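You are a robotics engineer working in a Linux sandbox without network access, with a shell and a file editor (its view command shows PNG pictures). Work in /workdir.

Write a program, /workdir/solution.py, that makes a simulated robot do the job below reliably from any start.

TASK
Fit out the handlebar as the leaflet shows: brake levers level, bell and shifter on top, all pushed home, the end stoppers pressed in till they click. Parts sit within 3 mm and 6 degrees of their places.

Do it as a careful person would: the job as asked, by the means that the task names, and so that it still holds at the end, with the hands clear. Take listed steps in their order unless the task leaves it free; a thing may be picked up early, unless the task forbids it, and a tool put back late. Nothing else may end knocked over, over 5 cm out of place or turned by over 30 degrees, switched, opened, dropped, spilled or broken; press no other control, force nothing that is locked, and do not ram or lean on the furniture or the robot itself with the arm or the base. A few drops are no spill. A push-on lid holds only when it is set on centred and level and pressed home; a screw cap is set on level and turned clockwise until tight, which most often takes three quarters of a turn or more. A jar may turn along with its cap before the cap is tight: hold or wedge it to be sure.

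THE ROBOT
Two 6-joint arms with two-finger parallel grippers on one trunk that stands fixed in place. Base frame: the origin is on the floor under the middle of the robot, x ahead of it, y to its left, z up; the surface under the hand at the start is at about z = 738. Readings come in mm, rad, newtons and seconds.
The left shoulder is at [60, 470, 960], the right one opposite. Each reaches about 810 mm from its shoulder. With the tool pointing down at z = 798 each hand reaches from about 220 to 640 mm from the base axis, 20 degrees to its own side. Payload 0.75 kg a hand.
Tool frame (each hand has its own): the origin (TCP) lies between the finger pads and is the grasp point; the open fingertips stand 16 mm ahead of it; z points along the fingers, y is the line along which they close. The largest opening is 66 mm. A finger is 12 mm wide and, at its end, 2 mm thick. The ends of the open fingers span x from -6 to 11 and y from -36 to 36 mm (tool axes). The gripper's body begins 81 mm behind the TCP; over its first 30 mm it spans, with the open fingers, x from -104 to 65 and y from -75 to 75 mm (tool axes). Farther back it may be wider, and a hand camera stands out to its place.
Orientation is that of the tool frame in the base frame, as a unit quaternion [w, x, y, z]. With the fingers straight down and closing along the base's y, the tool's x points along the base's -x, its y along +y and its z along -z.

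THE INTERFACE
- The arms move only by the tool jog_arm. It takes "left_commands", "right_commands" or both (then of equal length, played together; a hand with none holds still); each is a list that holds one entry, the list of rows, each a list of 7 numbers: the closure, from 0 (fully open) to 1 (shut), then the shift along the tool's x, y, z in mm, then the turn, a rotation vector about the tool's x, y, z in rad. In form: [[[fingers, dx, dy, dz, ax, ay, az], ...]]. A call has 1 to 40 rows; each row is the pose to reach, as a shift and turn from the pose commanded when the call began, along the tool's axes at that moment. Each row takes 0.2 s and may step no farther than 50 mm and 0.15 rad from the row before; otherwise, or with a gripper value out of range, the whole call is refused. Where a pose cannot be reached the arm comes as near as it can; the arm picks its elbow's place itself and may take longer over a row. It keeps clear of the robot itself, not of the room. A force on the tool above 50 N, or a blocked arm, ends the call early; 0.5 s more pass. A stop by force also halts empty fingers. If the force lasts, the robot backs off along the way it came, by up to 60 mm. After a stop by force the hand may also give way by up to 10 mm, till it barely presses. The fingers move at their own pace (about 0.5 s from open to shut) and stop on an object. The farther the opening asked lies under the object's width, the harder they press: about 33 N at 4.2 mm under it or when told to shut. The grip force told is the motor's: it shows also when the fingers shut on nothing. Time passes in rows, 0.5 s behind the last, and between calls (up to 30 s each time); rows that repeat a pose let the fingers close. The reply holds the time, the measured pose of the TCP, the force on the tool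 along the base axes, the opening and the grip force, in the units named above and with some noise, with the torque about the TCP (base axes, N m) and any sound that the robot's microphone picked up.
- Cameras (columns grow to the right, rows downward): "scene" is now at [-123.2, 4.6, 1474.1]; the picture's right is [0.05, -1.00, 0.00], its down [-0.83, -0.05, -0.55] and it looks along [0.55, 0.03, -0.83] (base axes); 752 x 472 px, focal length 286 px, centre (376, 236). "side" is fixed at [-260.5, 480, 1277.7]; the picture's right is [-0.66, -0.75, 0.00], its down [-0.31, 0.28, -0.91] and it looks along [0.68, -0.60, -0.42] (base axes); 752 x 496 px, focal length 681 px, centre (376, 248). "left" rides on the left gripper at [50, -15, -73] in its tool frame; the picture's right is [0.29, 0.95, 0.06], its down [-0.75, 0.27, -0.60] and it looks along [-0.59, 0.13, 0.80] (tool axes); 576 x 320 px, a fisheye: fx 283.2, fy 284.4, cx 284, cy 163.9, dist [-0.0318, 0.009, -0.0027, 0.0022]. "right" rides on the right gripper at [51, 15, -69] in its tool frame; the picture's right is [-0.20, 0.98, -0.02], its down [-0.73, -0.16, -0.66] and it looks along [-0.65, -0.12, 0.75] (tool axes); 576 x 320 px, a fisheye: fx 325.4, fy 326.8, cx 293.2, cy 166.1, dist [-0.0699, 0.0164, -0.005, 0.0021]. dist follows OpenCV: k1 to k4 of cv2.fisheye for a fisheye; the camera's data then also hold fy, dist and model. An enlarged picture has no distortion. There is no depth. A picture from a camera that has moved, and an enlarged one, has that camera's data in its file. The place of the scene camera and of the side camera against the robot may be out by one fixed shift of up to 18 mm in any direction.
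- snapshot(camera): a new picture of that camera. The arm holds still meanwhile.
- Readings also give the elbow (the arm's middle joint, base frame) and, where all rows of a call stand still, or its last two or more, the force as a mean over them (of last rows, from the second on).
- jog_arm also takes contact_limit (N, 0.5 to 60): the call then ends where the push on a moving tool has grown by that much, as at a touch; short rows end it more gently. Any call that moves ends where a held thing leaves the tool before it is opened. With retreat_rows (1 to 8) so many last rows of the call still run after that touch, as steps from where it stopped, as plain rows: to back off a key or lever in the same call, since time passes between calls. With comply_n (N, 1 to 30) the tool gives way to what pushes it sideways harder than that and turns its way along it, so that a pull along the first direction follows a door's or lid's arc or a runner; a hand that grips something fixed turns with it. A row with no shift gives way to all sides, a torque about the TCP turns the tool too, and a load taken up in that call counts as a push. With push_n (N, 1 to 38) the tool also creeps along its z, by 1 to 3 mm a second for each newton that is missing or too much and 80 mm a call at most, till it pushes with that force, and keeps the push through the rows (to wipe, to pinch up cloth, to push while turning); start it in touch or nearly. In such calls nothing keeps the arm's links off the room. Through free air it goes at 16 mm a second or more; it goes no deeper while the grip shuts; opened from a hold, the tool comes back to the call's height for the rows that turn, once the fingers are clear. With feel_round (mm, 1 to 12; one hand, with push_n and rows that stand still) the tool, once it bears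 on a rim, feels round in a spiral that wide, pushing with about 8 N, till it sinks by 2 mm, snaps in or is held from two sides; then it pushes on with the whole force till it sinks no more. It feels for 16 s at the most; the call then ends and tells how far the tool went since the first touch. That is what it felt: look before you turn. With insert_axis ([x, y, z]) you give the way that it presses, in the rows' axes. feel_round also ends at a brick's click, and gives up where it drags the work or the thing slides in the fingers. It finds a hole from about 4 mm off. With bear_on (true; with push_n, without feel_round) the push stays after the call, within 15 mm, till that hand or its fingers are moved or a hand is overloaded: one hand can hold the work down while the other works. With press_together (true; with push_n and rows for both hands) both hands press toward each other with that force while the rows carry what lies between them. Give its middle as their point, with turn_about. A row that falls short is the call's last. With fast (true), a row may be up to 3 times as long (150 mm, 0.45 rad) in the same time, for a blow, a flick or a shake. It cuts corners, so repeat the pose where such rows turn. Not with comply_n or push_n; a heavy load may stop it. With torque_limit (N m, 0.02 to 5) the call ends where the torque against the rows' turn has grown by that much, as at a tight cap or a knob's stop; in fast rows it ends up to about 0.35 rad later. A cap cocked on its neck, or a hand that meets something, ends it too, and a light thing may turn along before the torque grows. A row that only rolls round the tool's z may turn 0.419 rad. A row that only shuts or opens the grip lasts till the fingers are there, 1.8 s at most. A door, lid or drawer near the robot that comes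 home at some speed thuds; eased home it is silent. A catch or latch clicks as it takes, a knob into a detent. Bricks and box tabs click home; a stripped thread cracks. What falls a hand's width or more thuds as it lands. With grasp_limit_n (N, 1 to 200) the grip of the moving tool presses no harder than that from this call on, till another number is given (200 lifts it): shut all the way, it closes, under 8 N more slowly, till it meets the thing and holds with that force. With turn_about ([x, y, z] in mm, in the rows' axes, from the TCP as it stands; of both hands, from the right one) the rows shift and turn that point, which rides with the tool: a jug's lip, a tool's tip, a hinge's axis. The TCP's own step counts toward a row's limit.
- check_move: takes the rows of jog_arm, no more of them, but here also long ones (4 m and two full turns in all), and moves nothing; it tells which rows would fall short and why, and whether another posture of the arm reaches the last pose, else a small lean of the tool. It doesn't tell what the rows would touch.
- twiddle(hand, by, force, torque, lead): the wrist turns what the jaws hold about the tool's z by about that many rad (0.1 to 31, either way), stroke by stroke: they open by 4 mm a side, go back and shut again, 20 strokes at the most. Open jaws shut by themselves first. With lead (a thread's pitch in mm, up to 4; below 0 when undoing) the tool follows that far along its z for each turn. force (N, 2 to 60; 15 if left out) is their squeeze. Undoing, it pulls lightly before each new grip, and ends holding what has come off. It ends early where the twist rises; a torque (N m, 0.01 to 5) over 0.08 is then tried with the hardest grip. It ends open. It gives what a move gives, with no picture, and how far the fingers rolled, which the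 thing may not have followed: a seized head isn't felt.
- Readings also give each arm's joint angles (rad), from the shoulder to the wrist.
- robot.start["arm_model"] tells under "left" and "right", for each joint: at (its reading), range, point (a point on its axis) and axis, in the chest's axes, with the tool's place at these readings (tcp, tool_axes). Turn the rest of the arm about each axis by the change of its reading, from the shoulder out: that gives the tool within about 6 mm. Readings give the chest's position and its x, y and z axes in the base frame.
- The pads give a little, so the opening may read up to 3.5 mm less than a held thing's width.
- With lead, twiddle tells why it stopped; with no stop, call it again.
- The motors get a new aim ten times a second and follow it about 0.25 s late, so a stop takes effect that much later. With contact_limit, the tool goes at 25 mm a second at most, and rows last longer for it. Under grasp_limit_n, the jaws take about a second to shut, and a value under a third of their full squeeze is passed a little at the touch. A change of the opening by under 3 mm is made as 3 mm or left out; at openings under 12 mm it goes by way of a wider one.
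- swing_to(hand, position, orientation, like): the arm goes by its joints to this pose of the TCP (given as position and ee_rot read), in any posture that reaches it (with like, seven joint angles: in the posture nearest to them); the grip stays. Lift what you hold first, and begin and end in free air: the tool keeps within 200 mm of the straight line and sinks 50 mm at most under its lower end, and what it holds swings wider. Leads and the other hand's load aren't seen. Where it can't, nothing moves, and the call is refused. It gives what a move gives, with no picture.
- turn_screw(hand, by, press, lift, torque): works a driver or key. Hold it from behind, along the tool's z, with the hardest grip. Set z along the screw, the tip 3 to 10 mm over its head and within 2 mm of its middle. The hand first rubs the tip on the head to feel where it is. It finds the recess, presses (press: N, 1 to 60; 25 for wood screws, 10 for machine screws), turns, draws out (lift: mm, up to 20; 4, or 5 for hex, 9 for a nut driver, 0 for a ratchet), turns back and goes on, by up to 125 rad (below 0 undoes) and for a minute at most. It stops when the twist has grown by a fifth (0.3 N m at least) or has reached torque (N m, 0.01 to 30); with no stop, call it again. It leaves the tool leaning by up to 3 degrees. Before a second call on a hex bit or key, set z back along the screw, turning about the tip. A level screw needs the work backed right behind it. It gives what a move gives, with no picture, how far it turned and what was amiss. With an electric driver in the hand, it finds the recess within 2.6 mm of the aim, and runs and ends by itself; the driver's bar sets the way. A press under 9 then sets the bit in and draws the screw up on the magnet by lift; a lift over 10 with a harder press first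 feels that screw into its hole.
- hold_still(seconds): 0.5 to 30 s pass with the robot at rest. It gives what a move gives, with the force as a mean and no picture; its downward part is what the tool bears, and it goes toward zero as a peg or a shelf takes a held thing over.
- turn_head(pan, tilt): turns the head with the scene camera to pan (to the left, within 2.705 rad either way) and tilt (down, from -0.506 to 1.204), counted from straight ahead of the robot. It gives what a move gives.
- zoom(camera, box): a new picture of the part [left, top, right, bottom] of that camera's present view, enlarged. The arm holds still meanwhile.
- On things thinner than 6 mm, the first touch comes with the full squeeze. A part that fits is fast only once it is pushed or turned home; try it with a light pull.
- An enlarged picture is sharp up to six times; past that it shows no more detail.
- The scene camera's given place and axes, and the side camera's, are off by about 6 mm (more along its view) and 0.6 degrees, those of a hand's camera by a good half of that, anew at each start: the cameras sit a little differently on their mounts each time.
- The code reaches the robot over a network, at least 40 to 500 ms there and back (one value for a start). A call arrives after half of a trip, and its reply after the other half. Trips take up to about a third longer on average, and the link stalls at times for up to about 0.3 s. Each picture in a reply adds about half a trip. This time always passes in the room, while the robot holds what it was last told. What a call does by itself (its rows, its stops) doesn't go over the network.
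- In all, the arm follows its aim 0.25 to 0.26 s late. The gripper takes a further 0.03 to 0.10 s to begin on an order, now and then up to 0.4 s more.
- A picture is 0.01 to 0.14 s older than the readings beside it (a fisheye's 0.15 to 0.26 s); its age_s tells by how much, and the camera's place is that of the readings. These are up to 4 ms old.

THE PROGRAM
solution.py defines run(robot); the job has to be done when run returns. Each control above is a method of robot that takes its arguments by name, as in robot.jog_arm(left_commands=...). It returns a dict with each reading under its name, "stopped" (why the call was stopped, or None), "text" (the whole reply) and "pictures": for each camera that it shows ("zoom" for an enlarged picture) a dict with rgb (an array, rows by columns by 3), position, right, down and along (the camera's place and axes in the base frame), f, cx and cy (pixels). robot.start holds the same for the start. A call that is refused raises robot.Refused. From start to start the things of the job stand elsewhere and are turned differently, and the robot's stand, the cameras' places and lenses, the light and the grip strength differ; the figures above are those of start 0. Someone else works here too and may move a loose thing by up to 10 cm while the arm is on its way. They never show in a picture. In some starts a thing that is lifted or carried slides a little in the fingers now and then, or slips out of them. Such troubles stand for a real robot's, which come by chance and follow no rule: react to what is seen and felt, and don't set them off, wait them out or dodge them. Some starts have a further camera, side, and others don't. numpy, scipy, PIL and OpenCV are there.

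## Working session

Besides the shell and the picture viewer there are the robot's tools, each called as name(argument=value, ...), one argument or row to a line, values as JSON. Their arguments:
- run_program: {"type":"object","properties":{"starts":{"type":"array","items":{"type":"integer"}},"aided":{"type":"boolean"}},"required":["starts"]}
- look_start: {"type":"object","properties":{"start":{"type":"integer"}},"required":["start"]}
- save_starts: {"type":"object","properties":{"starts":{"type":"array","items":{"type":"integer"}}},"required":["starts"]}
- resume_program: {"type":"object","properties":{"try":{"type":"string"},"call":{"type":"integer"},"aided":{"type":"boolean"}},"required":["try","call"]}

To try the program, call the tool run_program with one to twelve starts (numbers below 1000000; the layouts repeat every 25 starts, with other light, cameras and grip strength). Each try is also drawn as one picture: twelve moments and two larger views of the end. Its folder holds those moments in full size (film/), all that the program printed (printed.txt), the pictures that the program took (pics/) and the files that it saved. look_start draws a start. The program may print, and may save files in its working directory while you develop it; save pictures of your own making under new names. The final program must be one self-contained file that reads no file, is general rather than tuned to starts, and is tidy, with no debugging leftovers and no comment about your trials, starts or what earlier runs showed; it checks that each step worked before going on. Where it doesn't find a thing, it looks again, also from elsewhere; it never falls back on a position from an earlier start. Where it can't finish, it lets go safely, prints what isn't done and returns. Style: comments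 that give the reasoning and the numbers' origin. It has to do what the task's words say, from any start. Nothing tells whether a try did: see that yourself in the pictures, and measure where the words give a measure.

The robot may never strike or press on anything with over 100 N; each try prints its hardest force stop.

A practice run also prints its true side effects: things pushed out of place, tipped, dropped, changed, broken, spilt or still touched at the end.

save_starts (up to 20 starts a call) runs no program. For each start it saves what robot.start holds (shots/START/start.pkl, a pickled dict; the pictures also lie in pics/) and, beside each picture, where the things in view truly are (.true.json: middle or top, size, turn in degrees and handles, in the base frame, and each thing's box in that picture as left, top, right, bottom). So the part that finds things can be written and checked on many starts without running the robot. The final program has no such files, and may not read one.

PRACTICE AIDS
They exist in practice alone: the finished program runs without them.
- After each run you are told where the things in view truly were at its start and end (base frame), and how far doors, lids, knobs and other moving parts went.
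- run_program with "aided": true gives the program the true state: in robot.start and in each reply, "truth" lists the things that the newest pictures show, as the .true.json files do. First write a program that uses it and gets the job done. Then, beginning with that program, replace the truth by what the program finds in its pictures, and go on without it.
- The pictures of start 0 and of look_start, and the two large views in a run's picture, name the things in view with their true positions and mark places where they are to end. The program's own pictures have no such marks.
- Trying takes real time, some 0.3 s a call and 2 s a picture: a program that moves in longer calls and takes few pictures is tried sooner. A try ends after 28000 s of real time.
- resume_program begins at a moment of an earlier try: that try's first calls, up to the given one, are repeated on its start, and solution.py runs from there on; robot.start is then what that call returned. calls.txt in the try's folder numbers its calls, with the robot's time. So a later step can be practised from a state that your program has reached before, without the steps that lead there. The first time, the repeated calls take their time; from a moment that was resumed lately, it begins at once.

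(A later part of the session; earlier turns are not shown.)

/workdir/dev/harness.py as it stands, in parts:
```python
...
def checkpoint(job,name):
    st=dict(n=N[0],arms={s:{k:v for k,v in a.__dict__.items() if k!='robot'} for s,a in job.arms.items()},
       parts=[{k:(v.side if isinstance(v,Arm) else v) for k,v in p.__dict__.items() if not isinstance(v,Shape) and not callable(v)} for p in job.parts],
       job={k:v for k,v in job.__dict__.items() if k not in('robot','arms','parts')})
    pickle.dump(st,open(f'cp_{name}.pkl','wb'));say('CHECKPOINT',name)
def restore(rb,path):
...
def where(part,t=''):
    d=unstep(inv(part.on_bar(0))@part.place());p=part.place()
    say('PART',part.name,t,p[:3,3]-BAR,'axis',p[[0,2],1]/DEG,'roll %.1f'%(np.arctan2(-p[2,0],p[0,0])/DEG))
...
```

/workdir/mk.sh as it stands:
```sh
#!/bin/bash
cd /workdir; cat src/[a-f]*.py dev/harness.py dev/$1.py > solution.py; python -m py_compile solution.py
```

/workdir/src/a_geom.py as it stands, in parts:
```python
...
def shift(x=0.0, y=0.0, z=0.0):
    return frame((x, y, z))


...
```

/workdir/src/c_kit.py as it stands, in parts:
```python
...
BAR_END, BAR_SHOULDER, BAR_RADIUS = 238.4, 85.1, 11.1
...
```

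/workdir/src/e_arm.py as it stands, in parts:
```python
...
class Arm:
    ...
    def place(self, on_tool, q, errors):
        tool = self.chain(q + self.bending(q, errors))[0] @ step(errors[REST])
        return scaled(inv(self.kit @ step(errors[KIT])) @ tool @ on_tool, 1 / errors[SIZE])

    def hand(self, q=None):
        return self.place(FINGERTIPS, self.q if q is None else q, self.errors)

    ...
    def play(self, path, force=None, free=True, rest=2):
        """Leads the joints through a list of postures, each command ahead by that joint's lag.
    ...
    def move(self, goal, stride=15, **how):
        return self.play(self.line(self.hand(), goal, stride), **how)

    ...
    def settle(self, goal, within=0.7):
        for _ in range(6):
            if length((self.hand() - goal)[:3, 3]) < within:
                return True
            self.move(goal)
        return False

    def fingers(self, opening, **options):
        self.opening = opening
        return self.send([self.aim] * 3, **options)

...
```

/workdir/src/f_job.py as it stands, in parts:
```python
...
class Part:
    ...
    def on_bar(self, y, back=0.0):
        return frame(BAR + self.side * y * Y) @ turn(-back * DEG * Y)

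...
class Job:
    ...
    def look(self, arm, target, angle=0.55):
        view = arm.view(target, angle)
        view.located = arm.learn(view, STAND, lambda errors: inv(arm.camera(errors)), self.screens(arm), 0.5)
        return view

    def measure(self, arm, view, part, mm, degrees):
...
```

```bash
cd /workdir && cat $(ls -d runs/* | tail -1)/trace.txt | tr -s ' '; python ov.py . 0 200 .5 6
```

```text
5 l travel at [-20. 299.9 249.7] err [-0. -0.1 -0.3] [0. 0. 0.3] F [-9. 5. -5.] w 65.9 q [-27 15 79 0 86 59]
6 fit stand 0.70 n235 [ 18.6 31. -36.4] [ 3.8 -1.6 -0.6] chi 1.6 sd [0.4 0.3 0.5 0.1 0.2 0.1] 0.7s
7 l travel at [-90.2 110.2 200.5] err [-0.2 0.2 0.6] [-0.1 -0.1 -0.1] F [-7. 10. -2.] w 65.9 q [-56 27 77 18 70 -54]
8 fit stand 0.79 n182 [ 0.7 -11.4 2.6] [-1.1 -0.4 -0.2] chi 1.7 sd [0.6 0.5 0.6 0.2 0.3 0.2] 0.1s
8 fit ? 0.81 n94 [-2.4 0.9 1.7] [-0. -0.1 0.2] chi 1.1 sd [0.2 0.1 0.4 0.2 0.2 0.2] 0.1s
9 l travel at [-58.3 299.7 152. ] err [ 1.8 -0.3 2. ] [-0.2 -0.1 -0.5] F [ 7. -8. -3.] w 65.9 q [-51 9 121 59 48 -6]
10 fit stand 0.73 n231 [ 0.9 -1.6 2.7] [-0.7 -0.1 -0.3] chi 1.7 sd [0.5 0.2 0.4 0.1 0.2 0.1] 0.1s
11 l travel at [-100. 248.7 120.9] err [ 0. -1.2 1. ] [-0. 0. -0.1] F [-4. 4. 2.] w 65.9 q [-39 18 103 4 58 47]
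12 fit stand 0.82 n237 [-0.2 0.5 -1.1] [ 0.1 0.2 -0.1] chi 1.1 sd [0.2 0.2 0.2 0.1 0.1 0.1] 0.1s
12 fit ? 0.83 n98 [-0. 0. 0.] [-0. -0. 0.1] chi 0.5 sd [0.1 0.1 0.3 0.2 0.1 0.2] 0.0s
12 [ 11.2 0.3 -5. -78.1 2.2 23.4 0. 0.3 2.8 3.5 -1.4 0. ] [ 1.1 0.5 -2.8] [0.7 9.5 1.5] [ 8. -2.1 -19.2] 97.6792244033682 [[ -1.8 -20.9 -5.7 -0.5 2.9 -1.4]
 [ 2.6 17.1 4.8 3.9 3.9 3.2]]
13 r travel at [ -21.8 -299.9 249.8] err [-1.8 0.1 -0.2] [-0.1 -0. -0.3] F [-11. -6. -5.] w 65.9 q [ 28 25 66 0 89 -66]
14 fit stand 0.73 n202 [ 16.1 -5.3 -20.5] [-1. 0.1 -1.1] chi 0.9 sd [0.5 0.4 0.6 0.2 0.3 0.1] 0.7s
15 r travel at [ -89. -110.2 199.3] err [ 1. -0.2 -0.7] [-0.2 0.1 0. ] F [ -6. -10. -2.] w 65.9 q [ 55 31 69 -13 71 46]
16 fit stand 0.82 n203 [ 2.4 3.8 -2.3] [-0.2 0.2 -0.1] chi 1.1 sd [0.5 0.4 0.5 0.2 0.3 0.1] 0.2s
16 fit ? 0.88 n95 [-3.5 0.3 0.7] [ 0.1 -0. -0.2] chi 1.4 sd [0.2 0.2 0.5 0.2 0.2 0.2] 0.1s
17 r travel at [ -58.1 -298.8 153.7] err [1.9 1.2 3.7] [ 0.1 -0.2 0.1] F [ 6. 9. -3.] w 65.9 q [ 46 14 113 -56 42 -4]
18 fit stand 0.83 n254 [ 0.7 -0.4 -1.5] [ 0.1 -0. -0.2] chi 1.2 sd [0.4 0.3 0.4 0.1 0.2 0.1] 0.1s
19 r travel at [ -99.7 -250.3 120.1] err [ 0.4 -0.4 0.2] [-0. -0.2 0. ] F [-9. -6. -1.] w 65.9 q [ 38 25 93 -1 61 -55]
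20 fit stand 0.87 n205 [-0.2 0.3 -0.4] [0. 0. 0.] chi 0.6 sd [0.2 0.2 0.3 0.1 0.1 0.1] 0.1s
20 fit ? 0.85 n90 [-0. -0.1 0.1] [ 0. -0. -0.1] chi 0.4 sd [0.1 0.1 0.3 0.2 0.2 0.2] 0.0s
20 [ 3.1 -3. -7.3 12.4 -2.4 -21.6 0. 0.5 3.1 3.5 -0.6 0. ] [-3.1 -1.3 -3. ] [0.2 0. 6.2] [ 13.2 6.6 -17.2] 97.70949892462325 [[ -0.7 -21.4 -6.7 -1. 0.2 -0.4]
 [ 2.9 19.9 6.9 4.4 5.1 3.1]]
20 CHECKPOINT cal
21 l travel at [-120.6 128.8 63.5] err [-0.7 -0.8 1.3] [-0. -0. 0.2] F [ 2. -1. 5.] w 49.9 q [-48 30 100 -11 39 48]
22 fit stand 0.84 n126 [-0.4 0.1 -0.5] [ 0.1 0.1 -0. ] chi 0.5 sd [0.2 0.5 0.3 0.1 0.2 0.1] 0.1s
22 fit collar 0.76 n81 [-0.4 -1.7 -1.1] [ 0.1 -0. -0.3] chi 0.7 sd [0.2 0.6 0.8 0.7 0. 1. ] 0.2s
23 l move at [-122.3 121.9 38.8] err [-1.9 -0. -0.2] [ 0. 0.2 -0. ] F [-6. 8. 4.] w 49.9 q [-49 34 99 -12 36 50]
24 fit stand 0.82 n122 [-0.1 0.1 -0.2] [0. 0. 0.1] chi 1.1 sd [0.1 0.6 0.2 0.1 0.2 0.1] 0.1s
24 fit collar 0.78 n114 [ 0.1 -0.1 0.1] [ 0.2 -0. 0.1] chi 0.1 sd [0.1 0.4 0.5 0.5 0. 0.6] 0.1s
25 l move at [-121.3 117.2 23.2] err [-1. -0.5 -0.5] [ 0.1 0.1 -0.2] F [-6. 7. 4.] w 49.9 q [-50 37 99 -12 34 50]
26 l move at [-121.3 116.6 17.4] err [-1. 0.4 -0.5] [-0.1 0.3 -0.1] F [-6. 7. 4.] w 49.9 q [-49 38 99 -13 33 50]
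27 l move at [-119. 115.7 18.3] err [ 1.3 -0.5 0.5] [-0. -0.2 -0.1] F [-3. 4. -1.] w 49.9 q [-50 38 98 -12 33 50]
28 l move at [-119.4 116. 18.2] err [ 0.9 -0.2 0.3] [ 0.2 -0.1 0.1] F [ 3. -4. -1.] w 49.9 q [-50 38 98 -12 33 49]
29 l move at [-120. 116.4 17.8] err [ 0.3 0.2 -0.1] [ 0.1 -0. 0.1] F [ 6. -7. -3.] w 49.9 q [-50 38 98 -12 33 49]
31 l move at [-121.6 118.4 59. ] err [-1.1 2.3 -3.9] [0.6 0.4 0.2] F [ 0. -0. -8.] w 29.4 q [-50 33 97 -10 40 46]
32 fit stand 0.82 n43 [ 0. -0.1 0.1] [-0. -0. -0.] chi 0.3 sd [0.3 0.7 0.3 0.1 0.2 0.2] 0.1s
32 fit collar 0.73 n132 [-0.1 0.1 0.2] [-0.9 -0. 0.1] chi 0.3 sd [0.1 0.3 0.3 0.4 0. 0.5] 0.1s
33 l travel at [ 95.9 271.1 117.5] err [-1.4 -0.2 -0.6] [-0.1 -0.1 -0.1] F [-12. 4. -0.] w 29.4 q [-19 33 85 -7 43 75]
34 fit stand 0.68 n130 [ 1.1 -0.4 -0.4] [0.2 0.1 0.1] chi 1.7 sd [0.4 0.7 0.3 0.1 0.1 0.1] 0.1s
34 fit collar 0.72 n131 [ 0. -0.3 -0.2] [ 0.6 -0. -0. ] chi 0.5 sd [0.1 0.3 0.3 0.4 0. 0.5] 0.0s
35 l move at [ 96.4 253.6 118.1] err [-0.9 0.1 -0.3] [ 0.3 0.3 -0.2] F [-12. 5. -1.] w 29.4 q [-21 34 83 -6 44 73]
36 fit stand 0.70 n140 [-0.6 0.2 -0.4] [ 0.1 0. -0.1] chi 1.4 sd [0.3 0.5 0.3 0.1 0.1 0.1] 0.1s
36 fit collar 0.69 n126 [ 0. -0. -0.1] [ 0.1 -0. 0. ] chi 0.1 sd [0.1 0.3 0.3 0.4 0. 0.5] 0.0s
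37 l move at [ 98.1 247.8 118. ] err [ 0.9 0.3 -0.4] [-0.2 -0.2 -0.1] F [-8. 4. 2.] w 29.4 q [-22 35 82 -6 44 73]
38 l move at [ 96.5 244. 117.8] err [-0.6 -0.6 -0.6] [-0.1 0.1 0.3] F [-12. 6. 0.] w 29.4 q [-22 35 82 -6 44 71]
39 l move at [ 97.2 244.9 119. ] err [0.1 0.4 0.6] [0. 0.2 0.1] F [-2. 1. -2.] w 29.4 q [-22 35 81 -6 45 72]
40 fit stand 0.71 n137 [ 0.2 0.3 -0.2] [0.1 0. 0.1] chi 1.0 sd [0.3 0.4 0.3 0.1 0.1 0.1] 0.1s
40 fit collar 0.71 n128 [ 0. -0. -0.1] [-0. 0. -0.1] chi 0.1 sd [0.1 0.3 0.3 0.4 0. 0.5] 0.0s
40 PART left collar [ 0.2 246.4 0.4] axis [ 0.1 -0. ] roll -14.8
40 CHECKPOINT collar
41 r travel at [ -58.7 -160.5 60.8] err [ 0.5 -0.2 -0.7] [0.1 0.1 0. ] F [1. 2. 4.] w 44.0 q [ 58 40 93 -52 44 -9]
42 fit stand 0.89 n114 [-0.1 0.6 -1.1] [-0. -0. -0.] chi 1.4 sd [0.3 0.3 0.3 0.1 0.1 0.1] 0.1s
42 fit lever 0.71 n118 [ 0.9 0.8 -0.7] [ 0.2 -0.2 -0.6] chi 0.5 sd [0.8 0.5 0.5 0.3 0.4 0.5] 0.3s
43 r move at [ -45.1 -162.9 41.7] err [ 0.4 -0.1 -0.1] [0.1 0. 0.2] F [-6. -7. 4.] w 44.0 q [ 57 43 92 -55 43 -6]
44 fit stand 0.90 n101 [-0. 0.2 0.3] [-0. -0.1 0. ] chi 1.1 sd [0.3 0.3 0.3 0.1 0.1 0.1] 0.1s
44 fit lever 0.68 n146 [-0. -0.1 0.3] [0. 0.1 0.1] chi 0.2 sd [0.4 0.3 0.2 0.2 0.2 0.4] 0.1s
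45 r move at [ -35.6 -165.4 28.5] err [ 0.5 -0.3 -0.9] [0.1 0.1 0.1] F [-7. -8. 5.] w 44.0 q [ 56 45 91 -56 41 -6]
46 r move at [ -34.5 -165.1 27.5] err [-1.9 0.9 3. ] [0.1 0.1 0.1] F [-13. -13. 11.] w 44.5 q [ 55 46 90 -56 41 -6]
47 r move at [ -34.3 -165. 27.5] err [-1.7 1. 3. ] [0. 0.2 0.1] F [-18. -16. 16.] w 44.6 q [ 55 46 90 -56 41 -6]
48 r move at [ -34. -165. 27.6] err [-1.4 1. 3.1] [-0. -0.3 0.1] F [-19. -15. 19.] w 45.0 q [ 56 46 90 -56 41 -5]
49 r move at [ -34.1 -164.8 27.4] err [-1.5 1.2 2.9] [-0.5 -0.2 0.3] F [-19. -13. 19.] w 44.5 q [ 56 46 90 -56 42 -6]
50 r move at [ -34. -164.7 27.5] err [-1.4 1.3 3. ] [-0.5 -0.2 0.3] F [-14. -4. 19.] w 44.6 q [ 56 46 90 -56 42 -6]
51 r move at [ -33.6 -164.6 27.4] err [-1. 1.4 2.9] [-0.4 -0.3 0.5] F [-16. -3. 24.] w 44.5 q [ 56 46 90 -57 41 -5]
53 r move at [ -31.3 -166.9 62.8] err [ 3.1 -1.9 -6.8] [ 0.4 0.3 -0.8] F [ 0. -0. -8.] w 29.4 q [ 55 41 90 -51 44 -11]
54 fit stand 0.85 n107 [0.5 0.5 0.4] [ 0. -0.1 0.1] chi 1.6 sd [0.3 0.3 0.3 0.1 0.1 0.1] 0.1s
54 fit lever 0.75 n180 [ 0.9 -0.9 -2.1] [ 4.7 -11.5 3. ] chi 3.4 sd [0.3 0.2 0.2 0.2 0.3 0.3] 0.1s
55 r travel at [ 99.1 -279.8 116. ] err [ 1.5 -4.7 -7.8] [ 0.5 0.7 -0.5] F [-10. -5. 2.] w 29.4 q [ 32 36 92 -67 22 -5]
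56 fit stand 0.82 n208 [1. 1.1 1.4] [0.1 0.1 0.2] chi 2.8 sd [0.3 0.2 0.3 0.1 0.1 0.1] 0.1s
56 fit lever 0.70 n167 [ 0.1 0. -0.1] [ 0. -0.3 -0.1] chi 0.2 sd [0.3 0.2 0.2 0.2 0.3 0.3] 0.1s
57 r move at [ 98.5 -260.4 119.1] err [ 1.2 -3. -4.8] [ 0.1 0.5 -0.6] F [-10. -7. 2.] w 29.4 q [ 34 37 89 -62 24 -9]
58 fit stand 0.80 n200 [ 0.2 -0.2 -0.5] [-0.1 0.1 -0. ] chi 1.3 sd [0.3 0.3 0.3 0.1 0.1 0.1] 0.1s
58 fit lever 0.71 n167 [ 0.1 0. -0.1] [-0. 0.1 0.1] chi 0.1 sd [0.3 0.2 0.2 0.2 0.2 0.3] 0.1s
59 r move at [ 98.5 -253.6 123.7] err [ 1.3 -2.2 -0.2] [ 0.1 -0.1 -0.5] F [-2. -1. -5.] w 29.4 q [ 35 37 88 -63 25 -8]
60 r move at [ 97.3 -249.2 123.2] err [ 0.2 -0.7 -0.7] [-0.2 -0.3 -0.1] F [-9. -7. 2.] w 29.4 q [ 35 38 88 -64 26 -7]
61 r move at [ 100.5 -248.4 128.6] err [3.3 0. 4.7] [ 0.5 -0.6 0.2] F [ 5. 5. -6.] w 29.3 q [ 35 37 88 -63 25 -8]
62 r move at [ 96.1 -249.4 118.4] err [-1.1 -0.9 -5.5] [-0.2 0.6 0. ] F [ 1. -0. 1.] w 29.3 q [ 35 38 88 -62 25 -9]
63 r move at [ 97.8 -248. 127. ] err [0.6 0.4 3.1] [ 0.2 -0.2 -0.1] F [ 2. 1. -7.] w 29.3 q [ 35 37 88 -62 26 -8]
64 r move at [ 96.7 -247.8 121. ] err [-0.4 0.6 -2.9] [0.2 0.2 0. ] F [0. 2. 4.] w 29.3 q [ 35 38 88 -63 25 -8]
65 r move at [ 97.6 -249.3 126.7] err [ 0.4 -0.8 2.8] [-0.2 -0.1 -0.2] F [ 2. 2. -7.] w 29.3 q [ 35 37 88 -62 26 -9]
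66 r move at [ 98. -249.9 120.8] err [ 0.8 -1.4 -3.1] [-0.5 -0.1 -0.1] F [2. 1. 4.] w 29.3 q [ 35 38 88 -64 26 -7]
67 fit stand 0.83 n201 [ 0.1 -0.3 -0.5] [-0.1 0. 0. ] chi 0.9 sd [0.3 0.3 0.3 0.1 0.1 0.1] 0.1s
67 fit lever 0.67 n157 [-0. -0. 0.] [-0.1 0.1 0.1] chi 0.1 sd [0.3 0.2 0.2 0.2 0.2 0.3] 0.1s
67 PART right lever [ 0.7 -251.7 -2.8] axis [-0. -0.5] roll -0.1
67 CHECKPOINT lever
```

View /workdir/v/o.png

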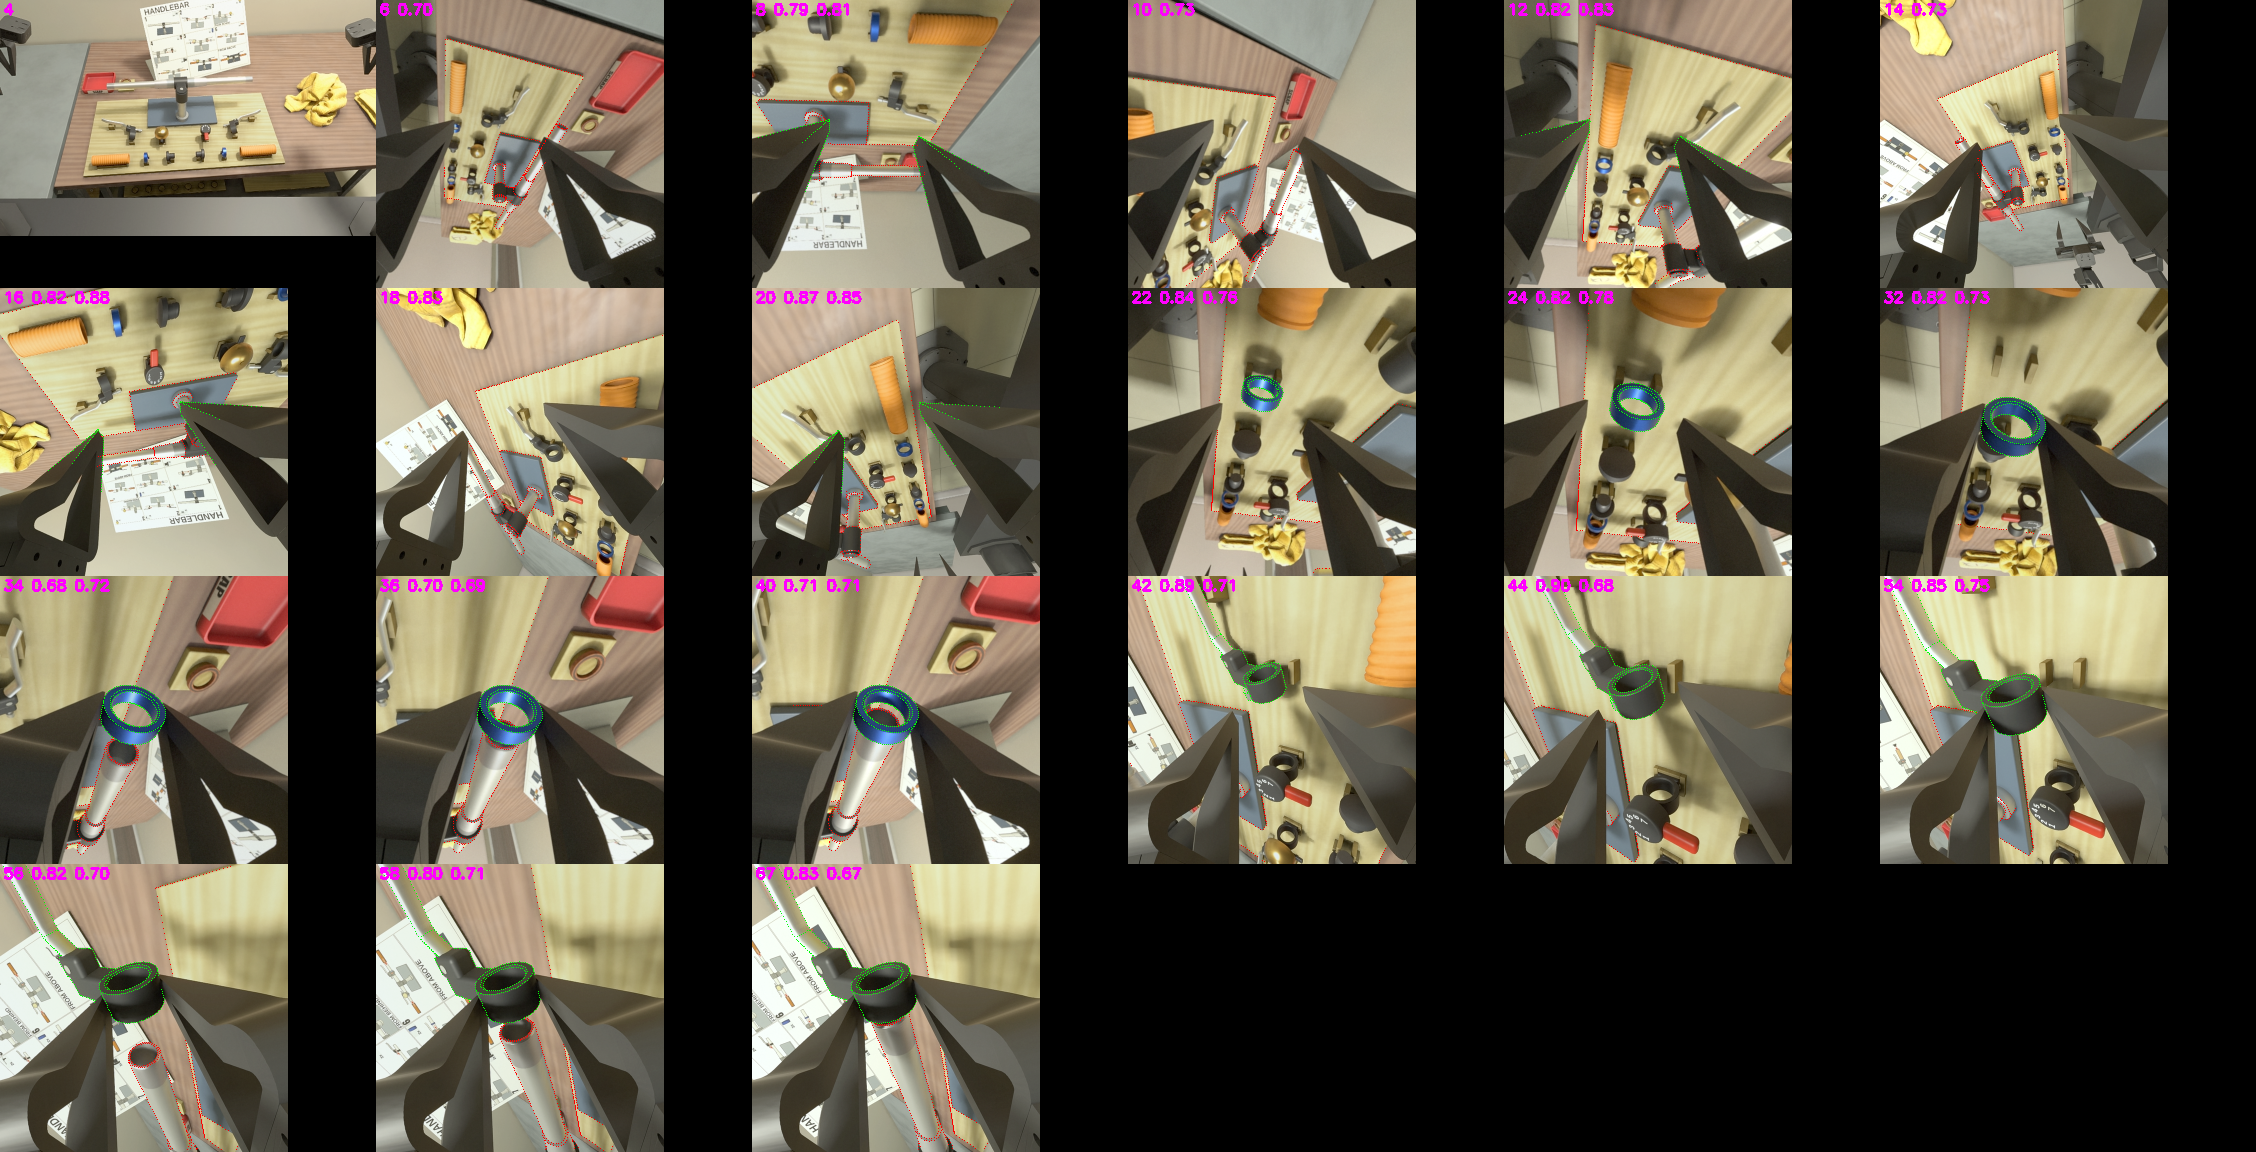

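```bash
cd /workdir && cat > dev/t2.py <<'E'
def main(rb):
    job=restore(rb,'/workdir/runs/011_start9/cp_lever.pkl')
    job.arms[-1].lags=np.array([[-.7,-21.4,-6.7,-1,.2,-.4],[2.9,19.9,6.9,4.4,5.1,3.1]]).T/1e3
    for p,back in((job.parts[4],15),(job.parts[1],0)):
        arm=p.holder;goal=lambda y:p.on_bar(y,back)@inv(p.pose);y0=BAR_END+p.front
        def see(t):
            job.measure(arm,job.look(arm,p.place()[:3,3]),p,1.5,3);where(p,t)
        arm.settle(goal(y0+2));where(p)
        for y in(y0-4,y0-12,y0-25,190,150,110,96,92):
            arm.move(goal(y),4,free=False)
            if y in(y0-12,150,92):see(y)
        checkpoint(job,p.kind+'home')
        q=arm.q.copy()
        for F in(3,6,10):
            arm.play([q],force=-p.side*F*Y,free=False)
        see('pushed')
        arm.play([q],free=False)
        p.pose=p.place();p.holder=None
        arm.fingers(40);see('open')
        arm.move(arm.hand()@shift(z=-25),free=False);rb.hold_still(seconds=2)
        job.measure(arm,job.look(arm,p.place()[:3,3]),p,1.5,(3,15,3));where(p)
E
./mk.sh t2; cat > tr.sh <<'E'
#!/bin/bash
d=$1; if [ "$d" = "." ]; then d=$(ls -d /workdir/runs/* | tail -1); else d=$(ls -d /workdir/runs/$d* | head -1); fi
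awk -v a=${2:-0} -v b=${3:-99999} '$1>=a && $1<=b' $d/trace.txt | tr -s ' ' | sed 's/\[ /[/g; s/ \]/]/g; s/\.\([] ]\)/\1/g'
E
chmod +x tr.sh
```

```text
(no output)
```

resume_program(
  try="011_start9",
  call=67,
  aided=true,
)

```text
start 9: the program ran to its end; ended at 186 s after 49 calls; force stops 0; side effects: the hand isn't clear of grip collar left; picture: runs/012_start9/film.png
truly, at the start (base frame, mm): grip collar middle [327.0, 131.0, 784.0], turned 4.0 degrees; handlebar grip middle [320.0, 234.0, 784.0], turned -176.0 degrees; grip collar middle [343.0, -105.0, 784.0], turned 4.0 degrees; handlebar grip middle [350.0, -209.0, 784.0], turned -176.0 degrees; brake lever middle [431.0, 219.0, 788.0], turned 8.0 degrees; bicycle bell middle [400.0, 86.0, 790.0], turned 4.0 degrees; bar end stopper middle [332.0, 57.0, 784.0], turned 4.0 degrees; brake lever middle [458.0, -178.0, 788.0], turned 0.0 degrees; thumb shifter middle [402.0, -52.0, 785.0], turned 4.0 degrees; bar end stopper middle [338.0, -32.0, 784.0], turned 4.0 degrees; handlebar board middle [453.0, 21.0, 762.0], turned -86.0 degrees; handlebar stand middle [527.0, 26.0, 833.0], turned -86.0 degrees
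truly, at the end (base frame, mm): grip collar middle [519.0, 127.0, 881.0], turned 5.0 degrees; handlebar grip middle [320.0, 235.0, 784.0], turned -176.0 degrees; grip collar middle [345.0, -105.0, 784.0], turned 4.0 degrees; handlebar grip middle [353.0, -208.0, 784.0], turned -176.0 degrees; brake lever middle [432.0, 220.0, 788.0], turned 8.0 degrees; bicycle bell middle [401.0, 87.0, 790.0], turned 4.0 degrees; bar end stopper middle [333.0, 58.0, 784.0], turned 4.0 degrees; brake lever middle [576.0, -86.0, 881.0], turned 8.0 degrees; thumb shifter middle [404.0, -51.0, 785.0], turned 4.0 degrees; bar end stopper middle [340.0, -31.0, 784.0], turned 4.0 degrees; handlebar stand middle [512.0, 35.0, 833.0], turned -82.0 degrees; handlebar board middle [455.0, 22.0, 762.0], turned -86.0 degrees; rusty bearing middle [673.0, 242.0, 770.0], turned 94.0 degrees; handlebar leaflet middle [819.0, -39.0, 875.0], turned -69.0 degrees; scrap tray middle [681.0, 347.0, 759.0], turned -86.0 degrees
```

```bash
cd /workdir && ls runs | tail -2; ./tr.sh . ; python ov.py . 0 200 .6 6
```

```text
011_start9
012_start9
68 l move at [96.7 243.4 118.6] err [-0.3 -0.2 0.1] [-0.1 -0 -0.1] F [10 -4 -0] w 29.4 q [-22 35 82 -6 44 71]
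68 PART left collar [-0.4 245.2 0.1] axis [0.1 -0.1] roll -15.0
69 l move at [97.7 240 117.6] err [0.6 2.4 -1] [-0.1 0.1 0.2] F [-12 6 1] w 29.4 q [-23 35 81 -6 44 71]
70 l move at [97.8 232.4 117.7] err [0.7 2.8 -0.8] [0.1 0.2 0.3] F [-9 6 1] w 29.4 q [-24 36 80 -5 45 69]
71 fit stand 0.74 n185 [1.2 1 -0.4] [0.1 0 0.1] chi 4.4 sd [0.3 0.3 0.2 0.1 0.1 0.1] 0.1s
71 fit collar 0.62 n112 [0 -0.2 -0] [0.3 -0 -0.3] chi 0.2 sd [0.1 0.3 0.3 0.5 0 0.6] 0.1s
71 PART left collar 231.4 [0.2 232.9 -0.8] axis [0.1 0.3] roll -14.8
72 l move at [97.6 218 117.2] err [0.4 1.2 -1.3] [0.2 0.1 0.3] F [-8 6 2] w 29.4 q [-25 37 78 -4 45 67]
73 l move at [97.4 188.9 117.5] err [0.3 0.5 -1] [0.2 0.1 0.1] F [-12 8 -1] w 29.4 q [-28 39 74 -3 46 63]
74 l move at [97.5 148.7 117.7] err [0.3 0.3 -0.8] [-0 0.1 0] F [-10 7 -0] w 29.4 q [-32 43 68 -1 48 58]
75 fit stand 0.75 n209 [0.6 -1.6 -0.4] [-0 0 0.1] chi 2.6 sd [0.3 0.2 0.3 0.1 0.1 0.1] 0.1s
75 fit collar 0.44 n80 [0 0 -0.2] [-0.6 -0 0.8] chi 0.3 sd [0.1 0.4 0.3 0.8 0 0.8] 0.1s
75 PART left collar 150 [-0 152 -0.2] axis [-0.5 -0.7] roll -14.9
76 l move at [97 108.5 117.7] err [-0 0.2 -0.9] [-0.2 0.1 0.2] F [-13 11 -0] w 29.4 q [-36 48 59 2 53 53]
77 l move at [97.1 94.7 117.3] err [0.1 0.3 -1.3] [-0.2 0.2 0.2] F [-13 10 -1] w 29.4 q [-37 50 55 2 54 52]
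78 l move at [97.1 90.9 117.4] err [0.1 0.5 -1.3] [-0.2 0.2 0.2] F [-14 11 -1] w 29.4 q [-37 51 54 2 55 51]
79 fit stand 0.75 n185 [0.1 0 -0.2] [-0.1 -0 0.1] chi 1.3 sd [0.2 0.3 0.2 0.1 0.1 0.1] 0.1s
79 fit collar 0.44 n80 [-0.1 0.1 0.2] [0.1 -0 -0.3] chi 0.2 sd [0.1 0.4 0.3 0.8 0 0.8] 0.1s
79 PART left collar 92 [0.2 92.1 -1] axis [0.2 0.1] roll -14.8
79 CHECKPOINT collarhome
80 l main at [97.1 88 118] err [-0.1 -2.4 0.4] [0 -0.5 -0.2] F [10 2 -2] w 29.4 q [-38 51 54 3 54 51]
81 l main at [97.3 87.7 117.9] err [0.1 -2.7 0.3] [0.3 -0.8 -0.3] F [5 13 -3] w 29.4 q [-38 51 54 3 54 51]
82 l main at [84.6 71.2 118.4] err [-12.7 -19.2 0.9] [-0 -1.2 -2] F [16 5 -2] w 29.4 q [-40 51 54 3 54 50]
83 fit stand 0.19 n70 [-1 -0.1 -0.4] [-0.1 0.1 0.1] chi 3.4 sd [0.2 0.4 0.2 0.1 0.1 0.1] 0.1s
83 fit collar 0.47 n85 [-0 0.3 -0.2] [0.2 -0 0.9] chi 0.4 sd [0.1 0.4 0.3 0.8 0 0.8] 0.1s
83 PART left collar pushed [-12.5 73.3 -0.3] axis [1.2 0.1] roll -15.9
84 l main at [84.4 77.2 117.8] err [-12.9 -13.2 0.3] [-0.8 0.8 -0.9] F [8 -15 -0] w 29.4 q [-39 51 54 1 54 51]
86 fit stand 0.16 n58 [-1.4 -0.3 -0.8] [-0.1 0.1 0.1] chi 4.1 sd [0.3 0.4 0.2 0.1 0.1 0.1] 0.1s
86 fit collar 0.45 n82 [-0.1 1.6 -0] [1.6 0 -0.9] chi 1.2 sd [0.1 0.4 0.3 0.8 0 0.8] 0.1s
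86 PART left collar open [-12.6 81 -1] axis [0.5 1.1] roll -14.0
87 l move at [83.7 90.9 140.7] err [-0.6 -0.4 0.1] [-0.1 0.1 0.1] F [15 -13 -0] w 40.5 q [-38 47 56 1 57 51]
89 fit stand 0.13 n45 [0.2 0.2 1.2] [-0 0 -0.2] chi 2.9 sd [0.3 0.5 0.3 0.1 0.1 0.1] 0.1s
89 fit collar 0.48 n71 [-0.4 0.6 -0.1] [0.1 -0 -0.9] chi 0.6 sd [0.1 0.6 0.5 1.1 0.1 1] 0.0s
89 PART left collar [-13 81.6 -1.2] axis [1.4 1.4] roll -13.9
90 r move at [100.5 -261.2 119.7] err [3.3 -13.7 -4.2] [-0.5 0.4 -1.4] F [5 -6 -9] w 29.3 q [34 38 88 -63 26 -8]
91 r move at [100.5 -261.1 120.2] err [3.3 -13.6 -3.7] [-0.3 0.5 -1.7] F [5 -8 -8] w 29.3 q [34 38 88 -63 26 -8]
92 r move at [100.8 -261 121] err [3.6 -13.6 -2.9] [-0.6 0.4 -1.5] F [-0 -14 -10] w 29.3 q [34 38 88 -63 26 -8]
93 r move at [101.5 -260.7 121.6] err [4.3 -13.2 -2.3] [-0.5 0.3 -1.6] F [9 -8 -9] w 29.3 q [34 38 88 -63 26 -8]
94 r move at [93.2 -233.9 123.7] err [-4.1 13.5 -0.1] [0.6 -0.1 1.7] F [14 7 -9] w 29.3 q [37 38 88 -63 25 -8]
95 r move at [93.2 -236.7 123.7] err [-4 10.8 -0.1] [0.2 -0.1 1.5] F [11 8 -11] w 29.3 q [36 37 88 -63 25 -7]
95 PART right lever [-3.9 -238.7 -0.2] axis [-1.5 0.2] roll -0.1
96 r move at [93.9 -236.2 123.6] err [-3.3 5.2 -0.3] [0.1 0.3 0.5] F [-16 -9 1] w 29.3 q [37 38 87 -62 26 -8]
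97 r move at [93.3 -223.8 123.8] err [-3.9 9.7 -0.1] [0.1 0.1 1] F [-10 -9 1] w 29.3 q [38 39 86 -61 27 -8]
98 fit stand 0.34 n102 [-0.1 -0.1 -0.3] [-0 -0.1 0.1] chi 0.6 sd [0.3 0.4 0.3 0.1 0.1 0.1] 0.1s
98 fit lever 0.41 n98 [0.3 -0 -0.1] [2.3 1.3 0.8] chi 0.9 sd [0.3 0.2 0.3 0.3 0.3 0.3] 0.1s
98 PART right lever 235.4 [-3.5 -225.8 -0.2] axis [-1.8 2.4] roll 1.4
99 r move at [93.1 -211.9 123.5] err [-3.9 8.6 -0.4] [-0.1 -0.1 0.6] F [-8 -9 1] w 29.3 q [41 41 84 -65 31 -5]
100 r move at [91.8 -178.8 123.3] err [-5.2 9.3 -0.6] [0 0.3 0.8] F [-9 -10 -0] w 29.3 q [44 44 78 -60 35 -7]
101 r move at [90.5 -138.6 122.7] err [-6.5 9.6 -1.2] [-0.1 0.4 0.9] F [-10 -12 -0] w 29.3 q [47 48 70 -57 39 -10]
102 fit stand 0.28 n102 [-0.5 -0.5 -1.2] [-0.2 0 0.1] chi 1.4 sd [0.3 0.6 0.3 0.1 0.1 0.1] 0.1s
102 fit lever 0.43 n101 [0.2 0.2 -0.1] [0.2 -0.4 0.1] chi 0.3 sd [0.3 0.2 0.3 0.3 0.3 0.3] 0.1s
102 PART right lever 150 [-6.2 -140.2 -1.3] axis [-0.9 0.1] roll -0.0
103 r move at [92.4 -109.3 122.4] err [-4.4 -1 -1.6] [-0.3 0.7 -0.4] F [-18 -23 3] w 29.3 q [50 52 61 -52 45 -13]
104 r move at [98.3 -105.6 122.3] err [1.6 -11.2 -1.7] [-1.4 0.6 -1.4] F [-15 -28 2] w 29.3 q [50 55 57 -52 48 -15]
105 TEXT jog_arm None ['heard: snap']
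105 r move at [100.8 -102.7 122.3] err [4.1 -12.3 -1.7] [-1.5 0.5 -1.1] F [-12 -24 4] w 29.3 q [50 55 56 -51 48 -15]
106 fit stand 0.22 n72 [0.2 -1.1 -1.5] [-0.3 -0 -0] chi 1.7 sd [0.3 0.5 0.3 0.1 0.1 0.1] 0.1s
106 fit lever 0.46 n107 [-0.2 -0.6 0.1] [1.5 3.5 5.6] chi 2.3 sd [0.4 0.2 0.3 0.3 0.3 0.3] 0.1s
106 PART right lever 92 [3.9 -104.8 -1.6] axis [-4.4 0.3] roll 4.0
106 CHECKPOINT leverhome
107 r main at [100.8 -102.6 122.4] err [-0.1 0.1 0] [-0 -0.1 0] F [8 -8 -1] w 29.3 q [50 55 56 -52 48 -15]
108 r main at [89.7 -83.4 122.3] err [-11.2 19.3 0] [0.9 -0.2 1.8] F [1 -15 -4] w 29.3 q [52 55 56 -51 47 -15]
109 r main at [88.5 -78.1 122.4] err [-12.4 24.6 0.1] [1.6 -0.4 2.7] F [22 -1 -6] w 29.3 q [52 55 56 -52 46 -15]
110 fit stand 0.22 n73 [-0.9 -0.2 -0.9] [-0 -0.1 0.2] chi 1.7 sd [0.3 0.6 0.2 0.1 0.1 0.1] 0.1s
110 fit lever 0.41 n94 [0.1 -0.2 -0] [-0.1 -1.3 -3.5] chi 1.2 sd [0.4 0.2 0.3 0.3 0.3 0.3] 0.1s
110 PART right lever pushed [-8.2 -80.6 -1.6] axis [-3.7 1.5] roll 2.3
111 r main at [87.2 -80.1 122.8] err [-13.7 22.6 0.4] [1.4 0.2 2.1] F [-6 -0 -9] w 29.3 q [52 55 56 -51 47 -15]
113 fit stand 0.22 n84 [-0.1 0.1 -1.8] [0 -0.3 0.1] chi 2.2 sd [0.2 0.4 0.3 0.1 0.1 0.1] 0.1s
113 fit lever 0.47 n120 [0.4 0.5 -0.7] [-0.3 -0.2 0.7] chi 0.7 sd [0.3 0.3 0.3 0.2 0.3 0.3] 0.1s
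113 PART right lever open [-9.2 -82.1 -1.9] axis [-3.7 1.1] roll 2.7
114 r move at [71.1 -83.4 146.8] err [-5.9 9.5 6.7] [0.5 -0.5 0.9] F [12 14 -4] w 40.3 q [54 51 59 -51 50 -14]
116 fit stand 0.24 n92 [-0.6 -0.5 -1.1] [0 -0.1 0] chi 1.6 sd [0.3 0.6 0.3 0.1 0.1 0.1] 0.1s
116 fit lever 0.61 n141 [-0.1 -0.2 -0.2] [-1.3 -1.1 -0.2] chi 0.5 sd [0.5 0.3 0.4 0.2 0.3 0.3] 0.3s
116 PART right lever [-9.3 -82.3 -2.1] axis [-3.6 -0.3] roll 1.5
```

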